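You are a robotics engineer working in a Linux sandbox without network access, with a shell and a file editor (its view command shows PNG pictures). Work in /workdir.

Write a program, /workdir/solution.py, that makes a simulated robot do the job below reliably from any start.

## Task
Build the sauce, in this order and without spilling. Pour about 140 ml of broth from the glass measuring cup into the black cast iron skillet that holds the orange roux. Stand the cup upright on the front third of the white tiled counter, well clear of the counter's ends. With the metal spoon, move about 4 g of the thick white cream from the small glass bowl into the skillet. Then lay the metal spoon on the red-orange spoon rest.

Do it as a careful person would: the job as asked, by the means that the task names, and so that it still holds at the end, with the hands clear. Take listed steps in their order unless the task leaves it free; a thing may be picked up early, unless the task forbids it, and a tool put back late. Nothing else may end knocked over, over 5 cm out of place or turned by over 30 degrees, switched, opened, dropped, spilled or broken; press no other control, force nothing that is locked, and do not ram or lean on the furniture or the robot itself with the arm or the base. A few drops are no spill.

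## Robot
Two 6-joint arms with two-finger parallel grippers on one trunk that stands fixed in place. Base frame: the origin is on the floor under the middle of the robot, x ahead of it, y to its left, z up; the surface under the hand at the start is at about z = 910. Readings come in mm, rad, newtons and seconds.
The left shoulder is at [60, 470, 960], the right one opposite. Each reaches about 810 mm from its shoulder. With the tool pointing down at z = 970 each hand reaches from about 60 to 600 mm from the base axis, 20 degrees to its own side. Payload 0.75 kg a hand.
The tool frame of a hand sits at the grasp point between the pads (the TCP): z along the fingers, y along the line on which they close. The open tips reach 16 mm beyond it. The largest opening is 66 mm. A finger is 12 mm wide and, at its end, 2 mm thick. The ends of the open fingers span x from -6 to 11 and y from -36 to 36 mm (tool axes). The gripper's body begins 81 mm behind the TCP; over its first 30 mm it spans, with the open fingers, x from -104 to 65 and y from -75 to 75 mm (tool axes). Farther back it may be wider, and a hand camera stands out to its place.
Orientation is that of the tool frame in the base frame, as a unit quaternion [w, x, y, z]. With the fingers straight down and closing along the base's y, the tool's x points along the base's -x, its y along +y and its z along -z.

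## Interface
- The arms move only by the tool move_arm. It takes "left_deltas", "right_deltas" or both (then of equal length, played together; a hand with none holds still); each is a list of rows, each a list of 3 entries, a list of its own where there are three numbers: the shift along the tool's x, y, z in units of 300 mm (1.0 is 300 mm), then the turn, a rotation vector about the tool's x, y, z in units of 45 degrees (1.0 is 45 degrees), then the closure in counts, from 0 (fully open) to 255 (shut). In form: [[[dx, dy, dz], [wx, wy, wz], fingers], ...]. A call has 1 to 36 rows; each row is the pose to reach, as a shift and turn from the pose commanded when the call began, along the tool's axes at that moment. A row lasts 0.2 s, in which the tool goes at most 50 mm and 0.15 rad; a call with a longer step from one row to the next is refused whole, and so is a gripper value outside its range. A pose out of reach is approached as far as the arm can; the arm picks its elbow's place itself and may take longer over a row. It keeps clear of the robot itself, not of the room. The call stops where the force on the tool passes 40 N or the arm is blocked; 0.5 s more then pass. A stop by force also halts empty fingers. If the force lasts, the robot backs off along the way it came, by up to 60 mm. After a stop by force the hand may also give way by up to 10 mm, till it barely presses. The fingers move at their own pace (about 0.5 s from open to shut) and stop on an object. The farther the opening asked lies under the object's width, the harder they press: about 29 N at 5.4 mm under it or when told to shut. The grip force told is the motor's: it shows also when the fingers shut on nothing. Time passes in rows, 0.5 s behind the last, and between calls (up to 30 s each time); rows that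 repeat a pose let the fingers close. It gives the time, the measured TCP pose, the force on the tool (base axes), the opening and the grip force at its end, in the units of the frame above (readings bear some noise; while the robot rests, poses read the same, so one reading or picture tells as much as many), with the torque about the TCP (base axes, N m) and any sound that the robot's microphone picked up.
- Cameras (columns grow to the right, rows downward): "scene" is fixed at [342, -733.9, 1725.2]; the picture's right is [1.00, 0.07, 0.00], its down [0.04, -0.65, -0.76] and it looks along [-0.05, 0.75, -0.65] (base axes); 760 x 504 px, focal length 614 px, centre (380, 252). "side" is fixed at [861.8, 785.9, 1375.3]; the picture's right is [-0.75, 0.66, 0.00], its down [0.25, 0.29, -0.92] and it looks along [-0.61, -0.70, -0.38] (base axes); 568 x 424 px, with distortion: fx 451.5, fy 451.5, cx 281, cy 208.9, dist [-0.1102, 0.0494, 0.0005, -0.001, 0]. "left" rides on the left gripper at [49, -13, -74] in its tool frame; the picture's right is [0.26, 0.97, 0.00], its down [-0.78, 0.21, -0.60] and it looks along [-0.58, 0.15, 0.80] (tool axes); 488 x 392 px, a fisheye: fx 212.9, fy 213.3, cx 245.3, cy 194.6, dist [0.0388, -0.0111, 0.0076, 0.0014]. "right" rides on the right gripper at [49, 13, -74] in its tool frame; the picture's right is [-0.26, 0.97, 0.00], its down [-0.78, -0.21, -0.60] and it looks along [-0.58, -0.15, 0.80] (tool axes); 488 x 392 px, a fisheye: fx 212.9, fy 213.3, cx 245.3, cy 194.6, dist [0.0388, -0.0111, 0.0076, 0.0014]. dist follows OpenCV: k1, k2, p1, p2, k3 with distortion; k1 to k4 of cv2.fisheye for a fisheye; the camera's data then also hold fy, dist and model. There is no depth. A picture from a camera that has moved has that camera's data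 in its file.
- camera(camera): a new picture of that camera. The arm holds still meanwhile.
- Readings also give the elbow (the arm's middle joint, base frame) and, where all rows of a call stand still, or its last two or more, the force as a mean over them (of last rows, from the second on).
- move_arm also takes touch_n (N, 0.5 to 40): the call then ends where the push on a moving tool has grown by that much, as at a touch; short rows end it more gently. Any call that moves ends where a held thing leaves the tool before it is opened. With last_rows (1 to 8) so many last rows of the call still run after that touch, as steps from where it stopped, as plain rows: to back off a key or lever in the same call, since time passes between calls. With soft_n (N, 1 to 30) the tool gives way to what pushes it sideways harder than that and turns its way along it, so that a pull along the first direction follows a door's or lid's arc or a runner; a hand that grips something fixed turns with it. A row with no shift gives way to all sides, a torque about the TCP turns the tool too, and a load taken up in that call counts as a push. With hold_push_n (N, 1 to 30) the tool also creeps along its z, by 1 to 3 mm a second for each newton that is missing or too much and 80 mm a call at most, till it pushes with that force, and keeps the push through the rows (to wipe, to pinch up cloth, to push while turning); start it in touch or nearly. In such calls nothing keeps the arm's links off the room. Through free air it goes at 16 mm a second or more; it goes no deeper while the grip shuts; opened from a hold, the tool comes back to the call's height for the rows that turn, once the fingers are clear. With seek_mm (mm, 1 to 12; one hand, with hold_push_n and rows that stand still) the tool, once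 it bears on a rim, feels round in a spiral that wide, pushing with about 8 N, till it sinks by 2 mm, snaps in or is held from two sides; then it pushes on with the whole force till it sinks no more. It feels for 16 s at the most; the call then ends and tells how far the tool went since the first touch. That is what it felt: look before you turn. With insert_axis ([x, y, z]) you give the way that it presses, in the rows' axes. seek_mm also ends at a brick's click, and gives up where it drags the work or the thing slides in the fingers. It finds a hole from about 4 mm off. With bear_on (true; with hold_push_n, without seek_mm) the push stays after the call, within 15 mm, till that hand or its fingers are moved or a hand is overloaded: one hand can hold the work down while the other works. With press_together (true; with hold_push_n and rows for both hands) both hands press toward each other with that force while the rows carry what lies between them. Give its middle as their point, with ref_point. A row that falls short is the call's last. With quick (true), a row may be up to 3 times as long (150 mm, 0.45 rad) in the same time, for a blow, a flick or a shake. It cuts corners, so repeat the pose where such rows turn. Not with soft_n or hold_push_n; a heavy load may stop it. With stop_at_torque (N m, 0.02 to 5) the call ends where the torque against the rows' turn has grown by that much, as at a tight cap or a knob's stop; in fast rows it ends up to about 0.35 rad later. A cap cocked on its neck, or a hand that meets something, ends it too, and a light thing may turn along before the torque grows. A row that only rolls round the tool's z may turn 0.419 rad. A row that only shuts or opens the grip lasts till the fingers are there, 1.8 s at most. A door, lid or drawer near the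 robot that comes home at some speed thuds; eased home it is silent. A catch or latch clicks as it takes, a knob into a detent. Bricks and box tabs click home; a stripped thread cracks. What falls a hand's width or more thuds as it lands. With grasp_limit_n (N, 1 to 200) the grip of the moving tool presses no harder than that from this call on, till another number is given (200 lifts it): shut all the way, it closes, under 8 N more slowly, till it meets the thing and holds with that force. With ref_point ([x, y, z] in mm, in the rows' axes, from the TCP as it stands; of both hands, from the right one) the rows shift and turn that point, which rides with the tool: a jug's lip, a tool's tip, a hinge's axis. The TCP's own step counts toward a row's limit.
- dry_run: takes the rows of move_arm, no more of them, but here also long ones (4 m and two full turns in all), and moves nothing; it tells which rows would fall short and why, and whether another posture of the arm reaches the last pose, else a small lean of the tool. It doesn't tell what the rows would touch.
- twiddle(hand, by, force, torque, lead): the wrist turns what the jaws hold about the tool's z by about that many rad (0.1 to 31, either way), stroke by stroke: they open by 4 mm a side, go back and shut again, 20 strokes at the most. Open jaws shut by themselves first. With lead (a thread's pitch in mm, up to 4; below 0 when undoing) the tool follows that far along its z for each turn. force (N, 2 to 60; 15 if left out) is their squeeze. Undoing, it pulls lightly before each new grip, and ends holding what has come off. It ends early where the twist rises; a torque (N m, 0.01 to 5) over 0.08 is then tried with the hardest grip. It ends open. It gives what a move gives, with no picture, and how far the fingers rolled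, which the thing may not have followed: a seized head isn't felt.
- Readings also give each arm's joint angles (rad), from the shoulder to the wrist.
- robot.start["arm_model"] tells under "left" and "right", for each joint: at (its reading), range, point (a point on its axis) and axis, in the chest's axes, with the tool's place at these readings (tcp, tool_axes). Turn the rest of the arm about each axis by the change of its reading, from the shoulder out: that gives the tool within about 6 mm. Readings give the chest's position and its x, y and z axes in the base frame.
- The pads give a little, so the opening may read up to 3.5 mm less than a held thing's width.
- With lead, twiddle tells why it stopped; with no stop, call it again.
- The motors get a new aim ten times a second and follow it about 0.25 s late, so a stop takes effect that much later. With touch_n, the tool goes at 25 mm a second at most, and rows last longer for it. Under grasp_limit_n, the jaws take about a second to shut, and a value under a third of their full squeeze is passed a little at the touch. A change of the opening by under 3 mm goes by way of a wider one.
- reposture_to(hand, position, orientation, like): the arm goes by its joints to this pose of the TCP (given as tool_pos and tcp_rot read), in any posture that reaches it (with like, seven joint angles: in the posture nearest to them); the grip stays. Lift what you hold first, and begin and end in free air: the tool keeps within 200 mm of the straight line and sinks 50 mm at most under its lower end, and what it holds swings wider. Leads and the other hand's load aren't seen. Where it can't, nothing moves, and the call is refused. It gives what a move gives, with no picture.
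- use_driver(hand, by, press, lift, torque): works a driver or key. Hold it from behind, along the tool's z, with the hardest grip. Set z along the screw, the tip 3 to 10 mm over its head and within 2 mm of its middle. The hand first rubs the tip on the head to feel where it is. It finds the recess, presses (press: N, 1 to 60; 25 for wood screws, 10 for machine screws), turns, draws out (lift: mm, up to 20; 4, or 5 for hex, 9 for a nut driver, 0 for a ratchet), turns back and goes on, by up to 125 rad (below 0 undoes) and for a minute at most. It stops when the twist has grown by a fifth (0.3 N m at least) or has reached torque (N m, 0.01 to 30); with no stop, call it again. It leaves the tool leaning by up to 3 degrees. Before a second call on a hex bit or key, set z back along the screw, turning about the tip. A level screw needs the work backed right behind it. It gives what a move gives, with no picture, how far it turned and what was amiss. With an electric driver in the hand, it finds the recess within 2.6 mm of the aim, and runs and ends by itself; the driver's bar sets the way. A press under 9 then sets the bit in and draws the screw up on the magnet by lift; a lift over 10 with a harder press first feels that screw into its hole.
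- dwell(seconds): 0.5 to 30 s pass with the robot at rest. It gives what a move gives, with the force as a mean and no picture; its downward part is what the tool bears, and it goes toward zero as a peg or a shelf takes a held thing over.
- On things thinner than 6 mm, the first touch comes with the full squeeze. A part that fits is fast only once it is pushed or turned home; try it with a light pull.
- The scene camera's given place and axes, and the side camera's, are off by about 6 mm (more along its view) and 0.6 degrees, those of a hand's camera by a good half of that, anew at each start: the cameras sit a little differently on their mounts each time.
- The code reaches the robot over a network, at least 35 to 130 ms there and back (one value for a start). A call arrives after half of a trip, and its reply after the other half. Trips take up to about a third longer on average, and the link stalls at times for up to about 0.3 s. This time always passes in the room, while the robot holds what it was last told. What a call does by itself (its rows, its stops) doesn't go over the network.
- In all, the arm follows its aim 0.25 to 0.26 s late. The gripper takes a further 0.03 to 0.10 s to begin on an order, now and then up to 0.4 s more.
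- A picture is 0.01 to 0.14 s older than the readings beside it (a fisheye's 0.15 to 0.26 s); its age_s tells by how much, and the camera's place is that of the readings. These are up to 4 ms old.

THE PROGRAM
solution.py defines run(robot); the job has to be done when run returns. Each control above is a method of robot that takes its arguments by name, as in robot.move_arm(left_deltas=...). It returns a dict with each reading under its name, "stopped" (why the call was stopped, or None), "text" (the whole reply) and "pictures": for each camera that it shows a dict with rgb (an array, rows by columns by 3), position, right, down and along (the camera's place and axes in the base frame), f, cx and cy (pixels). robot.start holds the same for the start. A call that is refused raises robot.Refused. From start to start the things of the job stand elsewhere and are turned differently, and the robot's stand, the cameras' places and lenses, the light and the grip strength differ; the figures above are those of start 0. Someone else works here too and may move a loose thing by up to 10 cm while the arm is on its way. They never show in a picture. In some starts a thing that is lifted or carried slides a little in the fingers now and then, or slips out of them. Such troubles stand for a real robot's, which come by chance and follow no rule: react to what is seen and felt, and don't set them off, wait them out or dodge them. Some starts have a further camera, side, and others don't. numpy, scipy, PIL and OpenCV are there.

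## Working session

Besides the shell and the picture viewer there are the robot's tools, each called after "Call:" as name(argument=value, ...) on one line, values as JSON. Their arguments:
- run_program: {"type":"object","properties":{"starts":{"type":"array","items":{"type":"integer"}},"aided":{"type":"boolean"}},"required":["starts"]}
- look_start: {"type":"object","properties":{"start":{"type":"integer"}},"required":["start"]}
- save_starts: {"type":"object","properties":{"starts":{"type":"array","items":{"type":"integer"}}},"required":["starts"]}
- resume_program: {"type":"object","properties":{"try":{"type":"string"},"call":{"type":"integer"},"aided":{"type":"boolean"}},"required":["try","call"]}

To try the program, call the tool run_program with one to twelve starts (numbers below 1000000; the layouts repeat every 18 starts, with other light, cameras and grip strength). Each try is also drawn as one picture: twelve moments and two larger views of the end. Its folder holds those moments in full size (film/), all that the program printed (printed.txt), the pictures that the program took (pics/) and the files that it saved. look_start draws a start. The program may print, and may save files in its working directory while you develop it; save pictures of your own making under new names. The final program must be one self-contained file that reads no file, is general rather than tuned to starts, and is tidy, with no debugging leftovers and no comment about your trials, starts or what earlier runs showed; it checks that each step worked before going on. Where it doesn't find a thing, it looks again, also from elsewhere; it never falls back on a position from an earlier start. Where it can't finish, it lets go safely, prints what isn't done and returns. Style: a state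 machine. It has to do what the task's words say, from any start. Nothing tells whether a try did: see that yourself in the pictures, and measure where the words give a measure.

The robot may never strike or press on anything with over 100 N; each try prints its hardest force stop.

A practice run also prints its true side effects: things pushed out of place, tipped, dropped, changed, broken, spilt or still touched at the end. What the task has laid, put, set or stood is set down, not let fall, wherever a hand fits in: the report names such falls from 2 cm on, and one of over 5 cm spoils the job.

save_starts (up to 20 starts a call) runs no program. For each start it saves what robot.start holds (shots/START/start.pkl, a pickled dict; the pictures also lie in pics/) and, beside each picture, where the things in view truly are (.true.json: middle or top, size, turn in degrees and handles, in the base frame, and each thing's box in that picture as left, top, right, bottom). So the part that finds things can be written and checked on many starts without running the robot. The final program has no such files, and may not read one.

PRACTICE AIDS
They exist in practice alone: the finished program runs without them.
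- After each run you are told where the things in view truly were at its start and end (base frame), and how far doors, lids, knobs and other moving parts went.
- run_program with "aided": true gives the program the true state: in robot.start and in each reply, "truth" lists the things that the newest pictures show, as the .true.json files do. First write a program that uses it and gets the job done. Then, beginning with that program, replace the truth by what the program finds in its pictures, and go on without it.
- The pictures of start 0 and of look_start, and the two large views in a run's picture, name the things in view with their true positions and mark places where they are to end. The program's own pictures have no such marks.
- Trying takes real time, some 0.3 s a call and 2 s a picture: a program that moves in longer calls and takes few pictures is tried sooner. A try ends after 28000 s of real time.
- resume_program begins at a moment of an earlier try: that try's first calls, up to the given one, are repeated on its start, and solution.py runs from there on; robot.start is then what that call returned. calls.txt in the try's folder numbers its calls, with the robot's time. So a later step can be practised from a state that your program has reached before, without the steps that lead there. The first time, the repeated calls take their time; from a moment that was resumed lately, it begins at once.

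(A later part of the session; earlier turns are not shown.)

```bash
cd /workdir; ls; ls src dev; wc -l src/*; cat build.sh; cat src/a_base.py
```

```text
build.sh
dev
pics
runs
shots
solution.py
src
start0
dev:
__pycache__
arm3.py
cal.py
crop.py
cup.png
cupm.py
cupm2.py
cupm3.py
des.py
fake.py
fake2.py
fing.py
lib.py
list.py
m1.png
m2.png
manh.py
mont.py
multi.py
pics.py
rect.py
scenes0.png
scenes1.png
scenes2.png
sp.py
t1.py
t10.py
t11.py
t12.py
t13.py
t14.py
t15.py
t16.py
t17.py
t18.py
t19.py
t2.py
t20.py
t3.py
t4.py
t5.py
t6.py
t7.py
t8.py
t9.py
v.py

src:
a_base.py
b_arm.py
c_fit.py
d_cup.py
e_find.py
f_spoon.py
g_job.py
x1.py
z_rec.py
  177 src/a_base.py
  267 src/b_arm.py
  148 src/c_fit.py
  114 src/d_cup.py
  118 src/e_find.py
   52 src/f_spoon.py
  441 src/g_job.py
   69 src/x1.py
   80 src/z_rec.py
 1466 total
#!/bin/sh
cd /workdir/src; cat a_base.py c_fit.py e_find.py b_arm.py d_cup.py f_spoon.py g_job.py "$@" > ../solution.py
"""Builds the sauce: pours the broth, stands the cup, adds the cream, lays the spoon on its rest.

Lengths are in mm, volumes in ml, masses in g. Named angles (yaw, pitch, roll, tilt) are in
degrees; joint angles and rotation vectors are in radians.
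"""
import copy
from collections import Counter
from contextlib import suppress
from typing import Callable, NamedTuple

import cv2
import numpy as np
from scipy.spatial.transform import Rotation

BROTH_ML = 140.0
CREAM_G = 4.0
COUNTER_Z = 910.0
UP = np.array([0.0, 0.0, 1.0])


class Trouble(Exception):
    """A step did not work."""


# ---------------------------------------------------------------- geometry

def turn(vector):
    return Rotation.from_rotvec(np.asarray(vector, float)).as_matrix()


def turn_vector(matrix):
    return Rotation.from_matrix(matrix).as_rotvec()


def attitude(yaw, pitch=0.0, roll=0.0):
    """Axes whose x heads to yaw and dips by pitch, rolled about that x."""
    return Rotation.from_euler("ZYX", [yaw, pitch, roll], degrees=True).as_matrix()


def tool_axes(yaw, pitch, roll=0.0):
    """Fingers heading to yaw and dipping by pitch; with no roll the camera is underneath."""
    return attitude(yaw, pitch + 90) @ attitude(roll)


def heading(yaw):
    return attitude(yaw)[:, 0]


def bearing(vector):
    return float(np.degrees(np.arctan2(vector[1], vector[0])))


def wrap(angle):
    return (angle + 180.0) % 360.0 - 180.0


def unit(vectors):
    return vectors / (np.linalg.norm(vectors, axis=-1, keepdims=True) + 1e-12)


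def apart(a, b):
    """The level distance between two points."""
    return float(np.hypot(a[0] - b[0], a[1] - b[1]))


def grid(*ranges):
    return np.stack(np.meshgrid(*ranges), -1).reshape(-1, len(ranges)).astype(float)


def ease(count):
    t = np.arange(1, count + 1) / count
    return t * t * (3 - 2 * t)


class Pose:
    """A place and a set of axes; a @ b chains them, and pose(points) maps points."""

    def __init__(self, pos, rot=None):
        self.pos = np.array(pos, float)
        self.rot = np.eye(3) if rot is None else rot

    def __call__(self, points):
        return np.asarray(points, float) @ self.rot.T + self.pos

    def __matmul__(self, other):
        return Pose(self(other.pos), self.rot @ other.rot)

    @classmethod
    def placing(cls, point, place, rot):
        """The pose with these axes that has one of its own points at a given place."""
        return cls(np.asarray(place, float) - rot @ np.asarray(point, float), rot)

    @classmethod
    def about(cls, point, rot, shift=(0, 0, 0)):
        """A turn about a point, and then a shift."""
        return cls.placing(point, np.add(point, shift), rot)

    def inverse(self):
        return Pose(-self.rot.T @ self.pos, self.rot.T)

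    def shifted(self, shift):
        return Pose(self.pos + shift, self.rot)

    def angle_to(self, other):
        return float(np.linalg.norm(turn_vector(self.rot.T @ other.rot)))

    @property
    def yaw(self):
        return bearing(self.rot[:, 0])

    @property
    def pitch(self):
        return float(np.degrees(np.arctan2(-self.rot[2, 0], self.rot[2, 2])))


# ---------------------------------------------------------------- pictures

class View:
    """A picture of a hand's fisheye camera, with the joint angles and poses it was taken at."""

    def __init__(self, picture, angles):
        self.rgb = np.asarray(picture["rgb"], np.float32)
        self.angles, self.tool, self.pose = angles, None, None
        self.focal = np.array([picture["f"], picture.get("fy", picture["f"])])
        self.centre = np.array([picture["cx"], picture["cy"]])
        self.dist = np.r_[1.0, picture["dist"]][::-1]
        lit = (cv2.blur(self.rgb.max(-1), (3, 3)) > 10).astype(np.uint8)
        self.clear = self.lit = cv2.erode(lit, np.ones((7, 7), np.uint8), borderValue=0) > 0

    def pixels_of(self, rays):
        across = np.hypot(rays[..., 0], rays[..., 1]) + 1e-9
        angle = np.arctan2(across, rays[..., 2])
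        bent = angle * np.polyval(self.dist, angle ** 2)
        return rays[..., :2] * (bent / across)[..., None] * self.focal + self.centre

    def project(self, points):
        return self.pixels_of(self.pose.inverse()(points))

    def without(self, *bodies):
        """This view with what lies behind some bodies left out; each is the hull of its points."""
        mask = np.zeros(self.lit.shape, np.uint8)
        for points in bodies:
            cv2.fillConvexPoly(mask, cv2.convexHull(np.round(self.project(points)).astype(np.int32)), 1)
        view = copy.copy(self)
        view.clear = self.clear & (cv2.dilate(mask, np.ones((9, 9), np.uint8)) == 0)
        return view


def sample(image, pixels):
    """The image's values at an array (rows, columns, 2) of pixels; zero outside it."""
    pixels = pixels.astype(np.float32)
    return cv2.remap(np.asarray(image, np.float32), pixels[..., 0], pixels[..., 1], cv2.INTER_LINEAR)


def straight_edges(view):
    """The planes through the camera and each straight edge: normals, lengths, middle rays."""
    grey = np.sqrt(view.rgb[..., 1:].mean(-1) * 255)
    detector = cv2.createLineSegmentDetector(cv2.LSD_REFINE_STD, 0.8, 0.6, 1.2)
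    focal, half = 260.0, 300
    u, v = np.meshgrid(np.arange(-half, half + 1.0), np.arange(-half, half + 1.0))
    rays = np.dstack([u, v, np.full(u.shape, focal)])
    found = [np.zeros((0, 2, 3))]
    for aside in ([-0.45, -0.6, 0], [-0.45, 0.6, 0], [0.45, -0.6, 0], [0.45, 0.6, 0]):
        flat = sample(grey, view.pixels_of(rays @ turn(aside).T)).astype(np.uint8)
        lines = detector.detect(flat)[0]
        if lines is not None:
            ends = np.dstack([lines.reshape(-1, 2, 2) - half, np.full((len(lines), 2), focal)])
            found.append(unit(ends @ turn(aside).T))
    ends = np.concatenate(found)
    normals = np.cross(ends[:, 0], ends[:, 1])
    lengths = np.linalg.norm(normals, axis=1)
    if not len(ends):
        return normals, lengths, normals
    keep = (lengths > 0.18) & (sample(view.clear, view.pixels_of(ends)) > 0.5).all(1)
    return unit(normals[keep]), lengths[keep], unit(ends[keep].mean(1))
```

```bash
cd /workdir; cat src/b_arm.py
```

```text
# ---------------------------------------------------------------- arms

JOINTS = [0, 1, 3, 4, 5, 6]
OPEN, SHUT = 0, 255
FINGERTIP = np.array([5.3, 0.0, 16.0])
FINGER_END = np.array([[15.6, 44.2, -10], [10.4, 32.9, 16], [0.3, 32.8, 16], [-8.4, 35.0, -10]])
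FINGER = np.vstack([[[-25, 95, -70], [10, 95, -55], [24, 72, -30], [25, 60, -22], [17.5, 48, -19]], FINGER_END,
                    [[-28, 39, -68], [-25, 95, -70]]])
BODY_ROW = 330


def fit_mount(views, mount):
    """The camera's pose on the hand, from the ends of the open fingers against the brightest background."""
    view = copy.copy(views[0])
    view.pose, view.clear = mount, view.lit
    image = np.max([brightness(each) for each in views], 0)

    def moved(values):
        return mount @ Pose(values[:3], turn(values[3:]))

    def finger(side):
        outline = polyline(FINGER_END * [1, side, 1], 2.5)[::side]
        return Edge(view, image, lambda values: (mount @ moved(values).inverse())(outline), 1, 0.1)

    fit = Fit([finger(1), finger(-1)], np.zeros(6), [3, 3, 6, 0.005, 0.005, 0.005])
    if min(fit.support) < 0.5:
        raise Trouble("the fingers do not show against the counter")
    return moved(fit.values)


def fit_offsets(chain, mount, views):
    """Six joint offsets and a turn of the camera that make the room's straight edges square."""
    spread = np.radians([0.8, 0.4, 0.4, 3.0, 3.0, 3.0, 0.2, 0.2, 0.2])
    edges = [straight_edges(view) for view in views]
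    lengths = np.concatenate([length for _, length, _ in edges])
    if len(lengths) < 30:
        raise Trouble("too few straight edges are in view")

    def state(offsets):
        parts = []
        for view, (normals, _, middles) in zip(views, edges):
            tool, slope = chain.motion(view.angles + offsets[:6])
            rot = tool.rot @ turn(offsets[6:]) @ mount.rot
            planes = normals @ rot.T
            parts.append((planes, np.cross(planes[:, None], np.eye(3)) @ np.hstack([slope[3:], tool.rot]),
                          middles @ rot.T))
        planes, slopes, middles = (np.concatenate(part) for part in zip(*parts))
        return planes, slopes, np.hypot(0.0012 / lengths[:, None] * np.sqrt(1 - middles ** 2), 0.002)

    offsets, rows = np.zeros(9), np.arange(len(lengths))
    planes, slopes, sigma = state(offsets)
    trials = np.radians(grid(*[np.arange(-10.5, 11, 1.5)] * 3))
    miss = (planes + np.einsum("nkj,tj->tnk", slopes[..., 3:6], trials)) / np.hypot(sigma, 0.016)
    offsets[3:6] = trials[(np.exp(-0.5 * miss ** 2).max(-1) @ lengths ** 1.5).argmax()]
    for step in range(25):
        planes, slopes, sigma = state(offsets)
        width = np.hypot(sigma, 0.016 * 0.8 ** step)
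        axis = np.abs(planes / width).argmin(1)
        miss, width, slope = planes[rows, axis], width[rows, axis], slopes[rows, axis]
        weight = np.exp(-0.125 * (miss / width) ** 2) / width ** 2
        offsets -= np.linalg.solve((slope.T * weight) @ slope + np.diag(spread ** -2),
                                   slope.T @ (weight * miss) + offsets / spread ** 2)
    return offsets


class Chain:
    """The kinematics of one arm."""

    def __init__(self, start, side):
        model = start["arm_model"][side]
        chest = Pose(start["chest position"], np.array(start["chest axes"]).T)
        self.zero = np.array(model["at"])[JOINTS]
        self.low, self.high = np.array(model["range"])[JOINTS].T
        self.points = chest(np.array(model["point"])[JOINTS])
        self.axes = unit(np.array(model["axis"])[JOINTS] @ chest.rot.T)
        self.tool = chest @ Pose(model["tcp"], turn(turn_vector(np.array(model["tool_axes"]).T)))
        self.shoulder = self.points[0]

    def motion(self, angles):
        """The tool's pose and its Jacobian."""
        link, axes, points = Pose([0, 0, 0]), [], []
        turns = turn(self.axes * (angles - self.zero)[:, None])
        for axis, point, rot in zip(self.axes, self.points, turns):
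            axes.append(link.rot @ axis)
            points.append(link(point))
            link = link @ Pose.about(point, rot)
        tool = link @ self.tool
        return tool, np.hstack([np.cross(axes, tool.pos - points), axes]).T

    def forward(self, angles):
        return self.motion(angles)[0]

    def inverse(self, goal, seed, margin=0.0):
        """The joint angles nearest to the goal, and whether they reach it."""
        angles, scale = np.array(seed, float), np.array([300, 300, 300, 1, 1, 1.0])
        for _ in range(40):
            tool, slope = self.motion(angles)
            miss = np.r_[goal.pos - tool.pos, turn_vector(goal.rot @ tool.rot.T)] / scale
            if np.abs(miss).max() < 2e-4:
                break
            slope = slope / scale[:, None]
            step = slope.T @ np.linalg.solve(slope @ slope.T + 1e-4 * np.eye(6), miss)
            step *= min(1, 0.4 / (np.abs(step).max() + 1e-12))
            angles = np.clip(angles + step, self.low + margin, self.high - margin)
        return angles, np.abs(miss).max() < 1e-3


class Arm:
    """Moves one hand in true coordinates, making up for joint offsets, sag and friction."""

    FRICTION_BAND = np.array([0.005, 0.011, 0.008, 0.005, 0.005, 0.006])

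    def __init__(self, robot, side):
        self.robot, self.side = robot, side
        self.chain = Chain(robot.start, side)
        self.reply, self.grip = robot.start, OPEN
        self.offsets, self.calibrated = np.zeros(6), False
        self.lag = np.column_stack([np.zeros(6), self.FRICTION_BAND])
        self.lag_cov = np.array([np.diag([0.006 ** 2, 0.002 ** 2])] * 6)
        self.sense = np.zeros(6)
        self.commanded, self.aim = self.reading(), self.reading()
        picture = robot.start["pictures"][side]
        axes = turn(turn_vector(np.column_stack([picture["right"], picture["down"], picture["along"]])))
        self.mount = Pose([48.7, 13.0 if side == "right" else -13.0, -74.0], self.pose().rot.T @ axes)

    def reading(self):
        w, x, y, z = self.reply[f"{self.side}_tcp_rot"]
        told = Pose(self.reply[f"{self.side}_tool_pos"], Rotation.from_quat([x, y, z, w]).as_matrix())
        return self.chain.inverse(told, np.array(self.reply[f"{self.side}_joint angles"])[JOINTS], -0.1)[0]

    def pose(self):
        return self.chain.forward(self.reading() + self.offsets)

    def goal(self):
        return self.chain.forward(self.aim)

    def width(self):
        return self.reply[f"{self.side}_width"]

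    def look(self):
        picture = self.robot.camera(camera=self.side)["pictures"][self.side]
        view = View(picture, self.reading())
        self.place(view)
        return view

    def place(self, view):
        """Gives a view its pose, and hides the fingers in it."""
        view.tool = self.chain.forward(view.angles + self.offsets)
        view.pose = view.tool @ self.mount
        view.clear = view.lit & ~self.finger_mask(view)

    def finger_mask(self, view):
        mask = np.zeros(view.lit.shape, np.uint8)
        for side in (1, -1):
            outline = (FINGER - [0, (66 - self.width()) / 2, 0]) * [1, side, 1]
            pixels = view.project(view.tool(polyline(outline, 4)))
            cv2.fillPoly(mask, [np.round(pixels).astype(np.int32)], 1)
        mask[BODY_ROW:] = 1
        return cv2.dilate(mask, np.ones((7, 7), np.uint8)) > 0

    def calibrate(self, views):
        """Finds the camera's place from the open fingers, and the joint offsets from the room's edges."""
        self.mount = fit_mount(views, self.mount)
        for view in views:
            self.place(view)
        found = fit_offsets(self.chain, self.mount, views)
        self.aim = self.aim + found[:6] - self.offsets
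        self.offsets, self.calibrated = found[:6], True
        self.mount = Pose.placing(self.mount.inverse()(FINGERTIP), FINGERTIP, turn(found[6:]) @ self.mount.rot)
        for view in views:
            self.place(view)

    def solve(self, goal, margin=0.03):
        """Joint angles for a pose, elbow up; None where there are none."""
        swing = np.sign(self.chain.axes[0, 2]) * np.radians(bearing(goal.pos - self.chain.shoulder))
        for roll in (self.aim[5], -2, 0, 2):
            angles, reached = self.chain.inverse(goal, [swing, 0, 1.5, 0, 1.3, roll], margin)
            if reached and abs(angles[3]) < 2.2:
                return angles
        return None

    def send(self, commands, **options):
        """Plays joint commands as rows; tells whether all of them ran."""
        limit = np.array([47, 0.14]) * (3 if options.get("quick") else 1)
        rows, last = [], self.commanded
        for angles in commands:
            a, b = self.chain.forward(last), self.chain.forward(angles)
            excess = (np.array([np.linalg.norm(b.pos - a.pos), a.angle_to(b)]) / limit).max()
            parts = 1 if excess < 1 else int(np.ceil(1.3 * excess))
            rows += [last + (angles - last) * (k + 1) / parts for k in range(parts)]
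            last = angles
        for first in range(0, len(rows), 36):
            back = self.chain.forward(self.commanded).inverse()
            steps = [back @ self.chain.forward(angles) for angles in rows[first:first + 36]]
            deltas = [[(step.pos / 300).tolist(), (turn_vector(step.rot) * 4 / np.pi).tolist(), self.grip]
                      for step in steps]
            self.reply = self.robot.move_arm(**{f"{self.side}_deltas": deltas}, **options)
            self.commanded = rows[first:first + 36][-1]
            if self.reply["stopped"] or "out of reach" in self.reply["text"]:
                self.commanded = self.reading()
                self.aim = self.commanded + self.offsets
                self.lag_cov[:, 0, 0] += 0.01 ** 2
                return False
        return True

    def follow(self, aims, hold=1, learn=True, **options):
        """Follows true joint angles, and learns from the lag that is left at the end."""
        before = last = self.reading() + self.offsets
        commands = []
        for aim in aims:
            moved = np.abs(aim - last) > 0.0015
            self.sense = np.where(moved, np.sign(aim - last), self.sense)
            last = np.where(moved, aim, last)
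            commands.append(aim - self.offsets - self.lag[:, 0] + 0.85 * self.sense * self.lag[:, 1])
        self.aim = aims[-1]
        if not self.send(commands + commands[-1:] * hold, **options):
            raise Trouble(f"the {self.side} arm was stopped ({self.reply['stopped'] or 'out of reach'})")
        if learn:
            lag = self.reading() - self.commanded
            self.lag_cov[:, 0, 0] += (0.002 + 0.01 * min(0.5, np.abs(self.aim - before)[1:].max())) ** 2
            for joint, cov in enumerate(self.lag_cov):
                row = np.array([1, -self.sense[joint]])
                gain = cov @ row / (row @ cov @ row + 0.002 ** 2)
                self.lag[joint] += gain * (lag[joint] - row @ self.lag[joint])
                cov -= np.outer(gain, row @ cov)

    def trace(self, poses, **options):
        """Goes through tool poses, one to a row."""
        aims = [self.aim]
        for pose in poses:
            angles, reached = self.chain.inverse(pose, aims[-1])
            if not reached:
                raise Trouble(f"the {self.side} arm cannot reach {np.round(pose.pos)}")
            aims.append(angles)
        self.follow(aims[1:], **options)

    def go(self, goal, about=(0, 0, 0), step=35.0, swivel=0.11, **options):
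        """Moves so that one point of the tool's frame runs along a straight line."""
        start = self.goal()
        a, b, twist = start(about), goal(about), turn_vector(start.rot.T @ goal.rot)
        way = np.linalg.norm(b - a) + np.linalg.norm(about) * np.linalg.norm(twist)
        count = int(np.ceil(1.5 * max(1, way / step, np.linalg.norm(twist) / swivel)))
        self.trace([Pose.placing(about, a + (b - a) * t, start.rot @ turn(twist * t)) for t in ease(count)],
                   **options)

    def swing(self, goal, pace=1.0):
        """Moves through free air by the joints."""
        end = self.solve(goal)
        if end is None:
            raise Trouble(f"the {self.side} arm cannot reach {np.round(goal.pos)}")
        poses = [self.chain.forward(self.aim + (end - self.aim) * t) for t in np.linspace(0, 1, 21)]
        rows = 20 * max(max(np.linalg.norm(a.pos - b.pos) / 100, a.angle_to(b) / 0.35)
                        for a, b in zip(poses, poses[1:]))
        self.follow([self.aim + (end - self.aim) * t for t in ease(int(1.5 * rows / pace) + 2)], quick=True)

    def settle(self, within=1.5):
        for _ in range(3):
            now, goal = self.pose(), self.goal()
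            if np.linalg.norm(now.pos - goal.pos) < within and now.angle_to(goal) < 0.012:
                break
            self.follow([self.aim])

    def set_grip(self, grip, rows=3):
        self.grip = grip
        self.send([self.commanded] * rows)
```

```bash
cd /workdir; cat src/g_job.py
```

```text
# ---------------------------------------------------------------- the job

SURVEY = [((370, 420, 1150), -10, 86, 0), ((350, 260, 1150), 20, 45, 50), ((350, 140, 1150), -30, 84, -20),
          ((350, 130, 1150), -100, 48, -120), ((400, 290, 1150), -30, 42, -160), ((360, 330, 1150), -20, 90, -100)]
SURVEY_SHIFTS = [(0, 0, 0), (-40, 70, 10), (30, -40, 20)]
CUP_SLIDE = ([0.6, 0.3, 0.6, 1.5, 1.5, 0.3], [3, 1, 8, 4, 6, 1])
SPOON_SLIDE = ([1.2, 0.5, 0.8, 0.7, 1.5, 2], [5, 1, 2, 1.5, 8, 4])
TRIES = 4


class Job:
    """The state machine: each state does one step, checks it, and returns the next state."""

    def __init__(self, robot):
        self.robot = robot
        self.right, self.left = Arm(robot, "right"), Arm(robot, "left")
        self.surveys = {"right": 0, "left": 0}
        self.cup = self.pan = self.spoon = self.bowl = self.rest = self.cup_place = None
        self.cup_hold = self.spoon_hold = None
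        self.level, self.first_level, self.lip_error = 70.0, None, 0.0
        self.dip_depth, self.load, self.cream = 12.0, 0.0, 0.0
        self.undone = ["the broth is not poured", "the cup is not stood at the front of the counter",
                       "the cream is not in the skillet", "the spoon is not on its rest"]

    def run(self):
        state, failures = self.find_cup, Counter()
        while state is not None:
            try:
                state = state()
            except (Trouble, self.robot.Refused) as trouble:
                print(f"{state.__name__}: {trouble}")
                failures[state.__name__] += 1
                resume = self.let_go()
                state = resume if failures[state.__name__] < TRIES else None
        print("Not done: " + "; ".join(self.undone) + "." if self.undone else "The sauce is built.")

    def let_go(self):
        """Puts down what a hand holds, clears the hand, and tells from which state the job can go on."""
        with_cup = len(self.undone) > 2
        arm = self.right if with_cup else self.left
        for step in (self.put_cup_down if with_cup else self.put_spoon_back, lambda: self.rise(arm)):
            try:
                step()
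            except (Trouble, self.robot.Refused) as trouble:
                print(f"while letting go: {trouble}")
        return self.find_cup if with_cup else self.find_spoon

    # ------------------------------------------------------------ looking and moving

    def park(self, arm):
        arm.swing(Pose([280, arm.chain.shoulder[1], 1160], tool_axes(0, 90)))

    def rise(self, arm):
        arm.go(arm.goal() @ Pose([0, 0, -60]))
        arm.grip = OPEN
        arm.go(arm.goal().shifted(max(0, 1130 - arm.goal().pos[2]) * UP))

    def survey(self, arm):
        """Views of the counter on the arm's side, from other places each time; the first ones calibrate it."""
        side = np.sign(arm.chain.shoulder[1])
        shift = SURVEY_SHIFTS[self.surveys[arm.side] % len(SURVEY_SHIFTS)]
        self.surveys[arm.side] += 1
        self.park(self.left if arm is self.right else self.right)
        views = []
        for place, yaw, pitch, roll in SURVEY:
            arm.swing(Pose(np.add(place, shift) * [1, side, 1], tool_axes(side * yaw, pitch, side * roll)))
            views.append(arm.look())
        if not arm.calibrated:
            arm.calibrate(views)
        return views

    @staticmethod
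    def find(shape, views, guess=None, enough=0.6):
        best = max((shape.sight(view, guess, enough) for view in views), key=lambda sighting: sighting.sureness)
        if best.sureness < SURE:
            raise Trouble(f"the {shape.name} is not seen")
        return best.pose

    @staticmethod
    def within_wrist_range(arm, poses_at):
        """The least turn away from the ideal heading at which the wrist reaches all of some poses on one side."""
        for swerve in sorted(range(-16, 17), key=abs):
            solutions = [arm.solve(pose, 0.07) for pose in poses_at(swerve)]
            if all(angles is not None for angles in solutions) and np.ptp([q[5] for q in solutions]) < 2:
                return swerve
        raise Trouble(f"it is out of the {arm.side} arm's reach")

    # ------------------------------------------------------------ the broth

    def poured(self):
        return cup_volume(self.first_level) - cup_volume(self.level)

    def broth_missing(self):
        return self.poured() < BROTH_ML - 10

    def find_cup(self):
        views = self.survey(self.right)
        self.pan = self.find(PAN, views)
        self.cup = self.find(cup_shape(self.level), views)
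        if self.cup_place is None:
            self.cup_place = place_for_cup(views, self.cup, self.pan)
        return self.check_cup

    def check_cup(self):
        """Looks straight down on the standing cup, to see what is left to do with it."""
        arm = self.right
        for _ in range(3):
            side = 1 if arm.aim[5] > 0 else -1
            yaw = bearing(self.cup.pos - arm.chain.shoulder) + 20 * side
            arm.swing(Pose.placing(arm.mount.pos, self.cup.pos + 255 * UP, tool_axes(yaw, 72, 180)), 0.7)
            view = arm.look()
            self.cup = self.find(cup_shape(self.level), [view], self.cup)
            if apart(self.cup.pos, view.pose.pos) < 25:
                break
        self.cup, self.level = measure_standing_cup(view, self.cup, self.level)
        self.first_level = self.first_level or self.level
        if self.poured() < BROTH_ML - 18 or apart(self.cup.pos, self.cup_place) > 50:
            return self.take_cup
        print(f"{self.poured():.0f} ml of broth are poured, and the cup stands upright.")
        self.undone = self.undone[-2:]
        return self.find_spoon

    def take_cup(self):
        arm, shape = self.right, cup_shape(self.level)

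        def grasp(swerve, back=0.0):
            return self.cup @ Pose.about(CUP_BAR, attitude(swerve)) @ CUP_GRASP @ Pose([0, 0, -back])

        swerve = self.within_wrist_range(arm, lambda turned: [grasp(turned), grasp(turned, 100)])
        if abs(arm.solve(grasp(swerve, 100))[5] - arm.aim[5]) > 1:
            arm.swing(grasp(swerve, 100).shifted(100 * UP))
        for back, grip in ((100, OPEN), (50, 110)):
            arm.grip = grip
            arm.go(grasp(swerve, back))
            arm.settle(3)
            seen = shape.sight(arm.look(), self.cup, 0.4)
            if seen.sureness < 0.35:
                raise Trouble("the cup is not seen in front of the hand")
            moved, self.cup = apart(seen.pose.pos, self.cup.pos), Pose(seen.pose.pos, self.cup.rot)
            if moved > 10:
                self.rise(arm)
                return self.check_cup
        arm.go(grasp(swerve).shifted(3 * heading(self.cup.yaw)), step=12, learn=False)
        arm.set_grip(SHUT, 5)
        hold = Pose.about(CUP_BAR, attitude(swerve)) @ CUP_GRASP
        hold, _, support = measure_held_cup(arm.look(), hold.inverse(), self.level, 0.2, [2, 1, 2, 3, 0.4, 0.3])
        if not 2.5 < arm.width() < 6.5 or support < 0.4:
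            arm.set_grip(110)
            raise Trouble("the cup's handle is not properly in the fingers")
        self.cup_hold, self.cup = hold, arm.pose() @ hold
        self.carry_cup(self.cup.pos + 25 * UP, self.cup.yaw, step=10)
        self.watch_cup()
        self.carry_cup(self.cup.pos + 80 * UP, self.cup.yaw, step=20)
        return self.pour if self.broth_missing() else self.stand_cup

    def carry_cup(self, place, yaw, **options):
        self.right.go(Pose(place, attitude(yaw)) @ self.cup_hold.inverse(), **options)

    def watch_cup(self, level_spread=0.3):
        """Looks at the held cup, and takes note of how far it has slid and of the broth's level."""
        view = self.right.look()
        for spread in CUP_SLIDE:
            hold, level, support = measure_held_cup(view, self.cup_hold, self.level, level_spread, spread)
            if support > 0.55:
                break
        if self.right.width() < 1.5:
            self.cup_hold = None
            self.right.set_grip(110)
            raise Trouble("the cup has slipped out of the fingers")
        if support < 0.3:
            raise Trouble("the cup is not seen in the hand")
        self.cup_hold = hold
        return view, level

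    def cup_heading(self, place):
        return bearing(place - self.right.chain.shoulder) + np.copysign(15, self.right.aim[5])

    def pouring(self, tilt):
        """The tool's pose with the cup's lip over the skillet's middle and its foot clear of the rim."""
        yaw, angle = self.cup_heading(self.pan.pos), np.radians(tilt)
        lip = self.pan.pos - 15 * heading(yaw) + (80 + 96 * np.cos(angle) - 19 * np.sin(angle)) * UP
        return Pose.placing(CUP_LIP, lip, attitude(yaw, tilt)) @ self.cup_hold.inverse()

    def tip_cup(self, tilt, rate, hold=1):
        """Tips the cup to a tilt, at about so many degrees a second."""
        start = (self.right.goal() @ self.cup_hold).pitch
        rows = int(abs(tilt - start) / rate * 5) + 2
        self.right.trace([self.pouring(start + (tilt - start) * t) for t in ease(rows)], hold=hold)

    def pour(self):
        arm = self.right
        arm.go(self.pouring(0), step=25)
        view, _ = self.watch_cup()
        seen = PAN_RIM.fit(view.without((view.tool @ self.cup_hold)(CUP_BODY)), self.pan, 0.1)
        dbg('pan', seen.sureness, seen.pose.pos - self.pan.pos)
        for short in (25, 0, 0):
            left = cup_volume(self.first_level) - BROTH_ML + short
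            self.tip_cup(tilt_holding(cup_volume(self.level)) + self.lip_error - 4, 12)
            self.watch_cup()
            self.tip_cup(tilt_holding(left) + self.lip_error, 5, hold=8)
            reached = (arm.pose() @ self.cup_hold).pitch
            self.level = cup_level(held_volume(reached - self.lip_error))
            _, level = self.watch_cup(4)
            dbg('tilted', reached, (arm.pose() @ self.cup_hold).pitch, self.level, level)
            self.tip_cup(0, 14, hold=6)
            _, self.level = self.watch_cup(5)
            self.lip_error = float(np.clip(reached - tilt_holding(cup_volume(self.level)), -6, 6))
            dbg('upright', self.level, self.poured(), self.lip_error)
            if not self.broth_missing():
                return self.stand_cup
        raise Trouble("too little broth comes out of the cup")

    def stand_cup(self):
        self.cup = standing(self.cup_place)
        self.put_cup_down()
        return self.check_cup

    def put_cup_down(self):
        """Sets the held cup upright at the place of self.cup, and takes the hand off it."""
        arm = self.right
        if self.cup_hold is None:
            return
        if (arm.goal() @ self.cup_hold).pitch > 12:
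            self.tip_cup(0, 14)
        place, yaw = self.cup.pos, self.cup_heading(self.cup.pos)
        self.carry_cup(place + 80 * UP, yaw, step=25)
        self.carry_cup(place + 30 * UP, yaw, step=20)
        with suppress(Trouble):
            self.watch_cup()
        if self.cup_hold is not None:
            self.carry_cup(place + 12 * UP, yaw, step=12)
            with suppress(Trouble):
                self.carry_cup(place - 5 * UP, yaw, step=6, learn=False)
            self.cup, self.cup_hold = standing(place, yaw), None
        arm.set_grip(110)
        arm.go(arm.goal() @ Pose([0, 0, -100]), step=25)
        arm.grip = OPEN
        arm.go(arm.goal().shifted(50 * UP))

    # ------------------------------------------------------------ the cream

    def cream_missing(self):
        return self.cream < 0.7 * CREAM_G

    def find_spoon(self):
        views = self.survey(self.left)
        self.spoon, self.rest = self.find(SPOON, views), self.find(REST, views)
        if self.cream_missing():
            self.bowl = self.find(BOWL, views)
        return self.take_spoon

    def at_spoon(self, spoon, height, grasp=SPOON_GRASP):
        """The tool's pose for a spoon that lies so, or above it, turned as little as the wrist needs."""
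        def poses_at(swerve):
            tool = spoon @ Pose.about(SPOON_PINCH, attitude(swerve)) @ grasp
            return [tool, tool.shifted(130 * UP)]

        return poses_at(self.within_wrist_range(self.left, poses_at))[0].shifted(height * UP)

    def move_left(self, goal, **options):
        """Goes straight where the wrist's range allows it, and else round by the joints, high up."""
        arm = self.left
        end = arm.solve(goal)
        if end is None or abs(end[5] - arm.aim[5]) > 0.8 or arm.goal().angle_to(goal) > 0.8:
            top = COUNTER_Z + 160
            arm.go(arm.goal().shifted(max(0, top - arm.goal().pos[2]) * UP))
            arm.swing(goal.shifted(max(0, top - goal.pos[2]) * UP), 0.7)
        arm.go(goal, **options)

    def take_spoon(self):
        arm, heights = self.left, [130, 45, 16]
        for _ in range(10):
            arm.grip = OPEN if len(heights) == 3 else 130
            self.move_left(self.at_spoon(self.spoon, heights[0]))
            arm.settle(4 if len(heights) > 1 else 1.5)
            before, self.spoon = self.spoon, self.find(SPOON, [arm.look()], self.spoon)
            if apart(before.pos, self.spoon.pos) > 20 or before.angle_to(self.spoon) > 0.2:
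                arm.go(arm.goal().shifted((130 - heights[0]) * UP))
                heights = [130, 45, 16]
            elif len(heights) > 1:
                heights.pop(0)
            else:
                break
        else:
            raise Trouble("the spoon does not stay where it was seen")
        arm.go(self.at_spoon(self.spoon, 0), step=8)
        arm.settle(1.2)
        arm.set_grip(SHUT, 4)
        self.spoon_hold = SPOON_GRASP.inverse()
        away = np.zeros(3)
        if self.bowl is not None and apart(self.spoon(SPOON_DISH), self.bowl.pos) < 100:
            away = 25 * unit((self.spoon(SPOON_DISH) - self.bowl.pos) * [1, 1, 0])
        arm.go(arm.goal().shifted(18 * UP + away), step=12)
        self.watch_spoon()
        arm.go(arm.goal().shifted(100 * UP))
        return self.scoop if self.cream_missing() else self.lay_spoon

    def watch_spoon(self):
        """Looks at the held spoon and notes how far it has slid; gives the view, and the view without the spoon."""
        view = self.left.look()
        if self.left.width() < 0.8:
            self.spoon_hold = None
            raise Trouble("the spoon is not in the fingers")
        for spread in SPOON_SLIDE:
            hold, support = measure_held_spoon(view, self.spoon_hold, spread)
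            if support > 0.65:
                break
        dbg('spoon', support, self.left.width(), (SPOON_GRASP @ hold)(SPOON_TIP), (SPOON_GRASP @ hold).pitch)
        if support < 0.4 or self.left.width() < 2.5:
            raise Trouble("the spoon has turned in the fingers")
        self.spoon_hold = hold
        return view, view.without(*[(view.tool @ hold)(outline.points) for outline in SPOON.outlines])

    def spooning(self, point, place, tilt=0.0, roll=0.0, toward=None):
        """The tool's pose with a point of the spoon at a place; the spoon points away from the shoulder."""
        yaw = self.spoon_heading(place if toward is None else toward)
        return Pose.placing(point, place, attitude(yaw, tilt, roll)) @ self.spoon_hold.inverse()

    def spoon_heading(self, place):
        return bearing(place - self.left.chain.shoulder) + 22

    def in_bowl(self, ahead, height, tilt):
        """The tool's pose with the spoon's tip so far beyond the bowl's middle and so high over the cream."""
        middle = self.bowl.pos
        tip = middle + ahead * heading(self.spoon_heading(middle)) + (CREAM_Z + height) * UP
        return self.spooning(SPOON_TIP, tip, tilt, toward=middle)

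    def dip(self, depth):
        """Dips the spoon and brings it out briskly, as the cream slides off a slow one."""
        arm = self.left
        arm.go(self.in_bowl(17, 16, 30), about=self.spoon_hold(SPOON_TIP))
        _, around = self.watch_spoon()
        seen = BOWL.fit(around, self.bowl, 0.25)
        dbg('bowl', seen.sureness, seen.pose.pos - self.bowl.pos)
        if seen.sureness < 0.35:
            arm.go(self.in_bowl(17, 110, 0), about=self.spoon_hold(SPOON_TIP))
            return
        self.bowl = seen.pose
        arm.go(self.in_bowl(17, 16, 30))
        arm.settle(1.0)
        arm.trace([self.in_bowl(17 + 3 * t, 16 - (16 + depth) * t, 30) for t in np.linspace(0, 1, 7)[1:]],
                  hold=2, learn=False)
        dbg('dip', depth, (arm.pose() @ self.spoon_hold)(SPOON_TIP)[2] - self.bowl.pos[2] - CREAM_Z)
        arm.trace([self.in_bowl(26, 27 - depth, 14)] + [self.in_bowl(28, height, -5) for height in (40, 62, 84, 104)],
                  hold=0, learn=False, quick=True)
        arm.go(self.in_bowl(28, 114, -14), about=self.spoon_hold(SPOON_TIP), hold=5)

    def scoop(self):
        wanted = CREAM_G - self.cream
        self.move_left(self.in_bowl(28, 114, -14))
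        for attempt in range(4):
            view, around = self.watch_spoon()
            before, self.bowl = self.bowl, self.find(BOWL, [around], self.bowl, 0.4)
            self.load = cream_on_spoon(view, self.spoon_hold)
            dbg('load', self.load)
            if attempt == 3 or attempt and abs(self.load - wanted) < 0.9:
                return self.drop_cream
            if attempt:
                self.dip_depth += float(np.clip(0.6 * (wanted - self.load), -2, 2))
            if apart(before.pos, self.bowl.pos) > 20:
                self.left.go(self.in_bowl(28, 114, -14))
            self.dip(self.dip_depth)
        raise Trouble("the spoon does not take up the right amount of cream")

    def over_pan(self, tilt, roll):
        place = self.pan.pos - 42 * unit((self.pan.pos - self.left.chain.shoulder) * [1, 1, 0]) + 115 * UP
        return self.spooning(SPOON_DISH, place, tilt, roll)

    def drop_cream(self):
        arm = self.left
        arm.go(self.over_pan(-8, 0), about=self.spoon_hold(SPOON_DISH))
        view, around = self.watch_spoon()
        self.pan = self.find(PAN, [around], self.pan, 0.3)
        self.load = cream_on_spoon(view, self.spoon_hold)
        dbg('load', self.load)
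        for _ in range(3):
            arm.go(self.over_pan(5, 90), about=self.spoon_hold(SPOON_DISH), swivel=0.13, hold=16)
            arm.go(self.over_pan(-5, 0), about=self.spoon_hold(SPOON_DISH), swivel=0.13)
            view, _ = self.watch_spoon()
            if cream_on_spoon(view, self.spoon_hold) < 0.5:
                break
        else:
            raise Trouble("the cream does not leave the spoon")
        self.cream += max(self.load, 3)
        if self.cream_missing():
            return self.scoop
        print(f"{self.cream:.1f} g of cream are in the skillet.")
        self.undone = self.undone[-1:]
        return self.lay_spoon

    def lay_spoon(self):
        arm, heights = self.left, [130, 45]
        for _ in range(8):
            self.move_left(self.at_spoon(self.rest, heights[0], self.spoon_hold.inverse()))
            _, around = self.watch_spoon()
            before, self.rest = self.rest, self.find(REST, [around], self.rest, 0.3)
            if apart(before.pos, self.rest.pos) > 25 or before.angle_to(self.rest) > 0.2:
                arm.go(arm.goal().shifted((130 - heights[0]) * UP))
                heights = [130, 45]
            elif len(heights) > 1:
                heights.pop(0)
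            else:
                break
        else:
            raise Trouble("the spoon rest does not stay where it was seen")
        self.spoon = self.rest.shifted(4 * UP)
        self.put_spoon_back()
        return self.check_spoon

    def put_spoon_back(self):
        """Lays the held spoon at the pose of self.spoon, and takes the hand off it."""
        arm = self.left
        if self.spoon_hold is None:
            return
        grasp = self.spoon_hold.inverse()
        if apart(arm.goal().pos, self.spoon.pos) > 50:
            self.move_left(self.at_spoon(self.spoon, 130, grasp))
        arm.go(self.at_spoon(self.spoon, 15, grasp), step=25)
        with suppress(Trouble):
            arm.go(self.at_spoon(self.spoon, 1, grasp), step=8, learn=False)
        self.spoon_hold = None
        arm.set_grip(185)
        arm.go(arm.goal().shifted(30 * UP), step=15)
        arm.grip = OPEN
        arm.go(arm.goal().shifted(120 * UP))

    def check_spoon(self):
        view = self.left.look()
        self.rest, self.spoon = self.find(REST, [view], self.rest), self.find(SPOON, [view], self.spoon)
        lying = self.rest.inverse() @ self.spoon
        if np.hypot(*lying.pos[:2]) > 25 or abs(lying.yaw) > 15:
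            raise Trouble("the spoon does not lie on its rest")
        self.undone = []
        with suppress(Trouble):
            self.park(self.left)


def run(robot):
    Job(robot).run()
```

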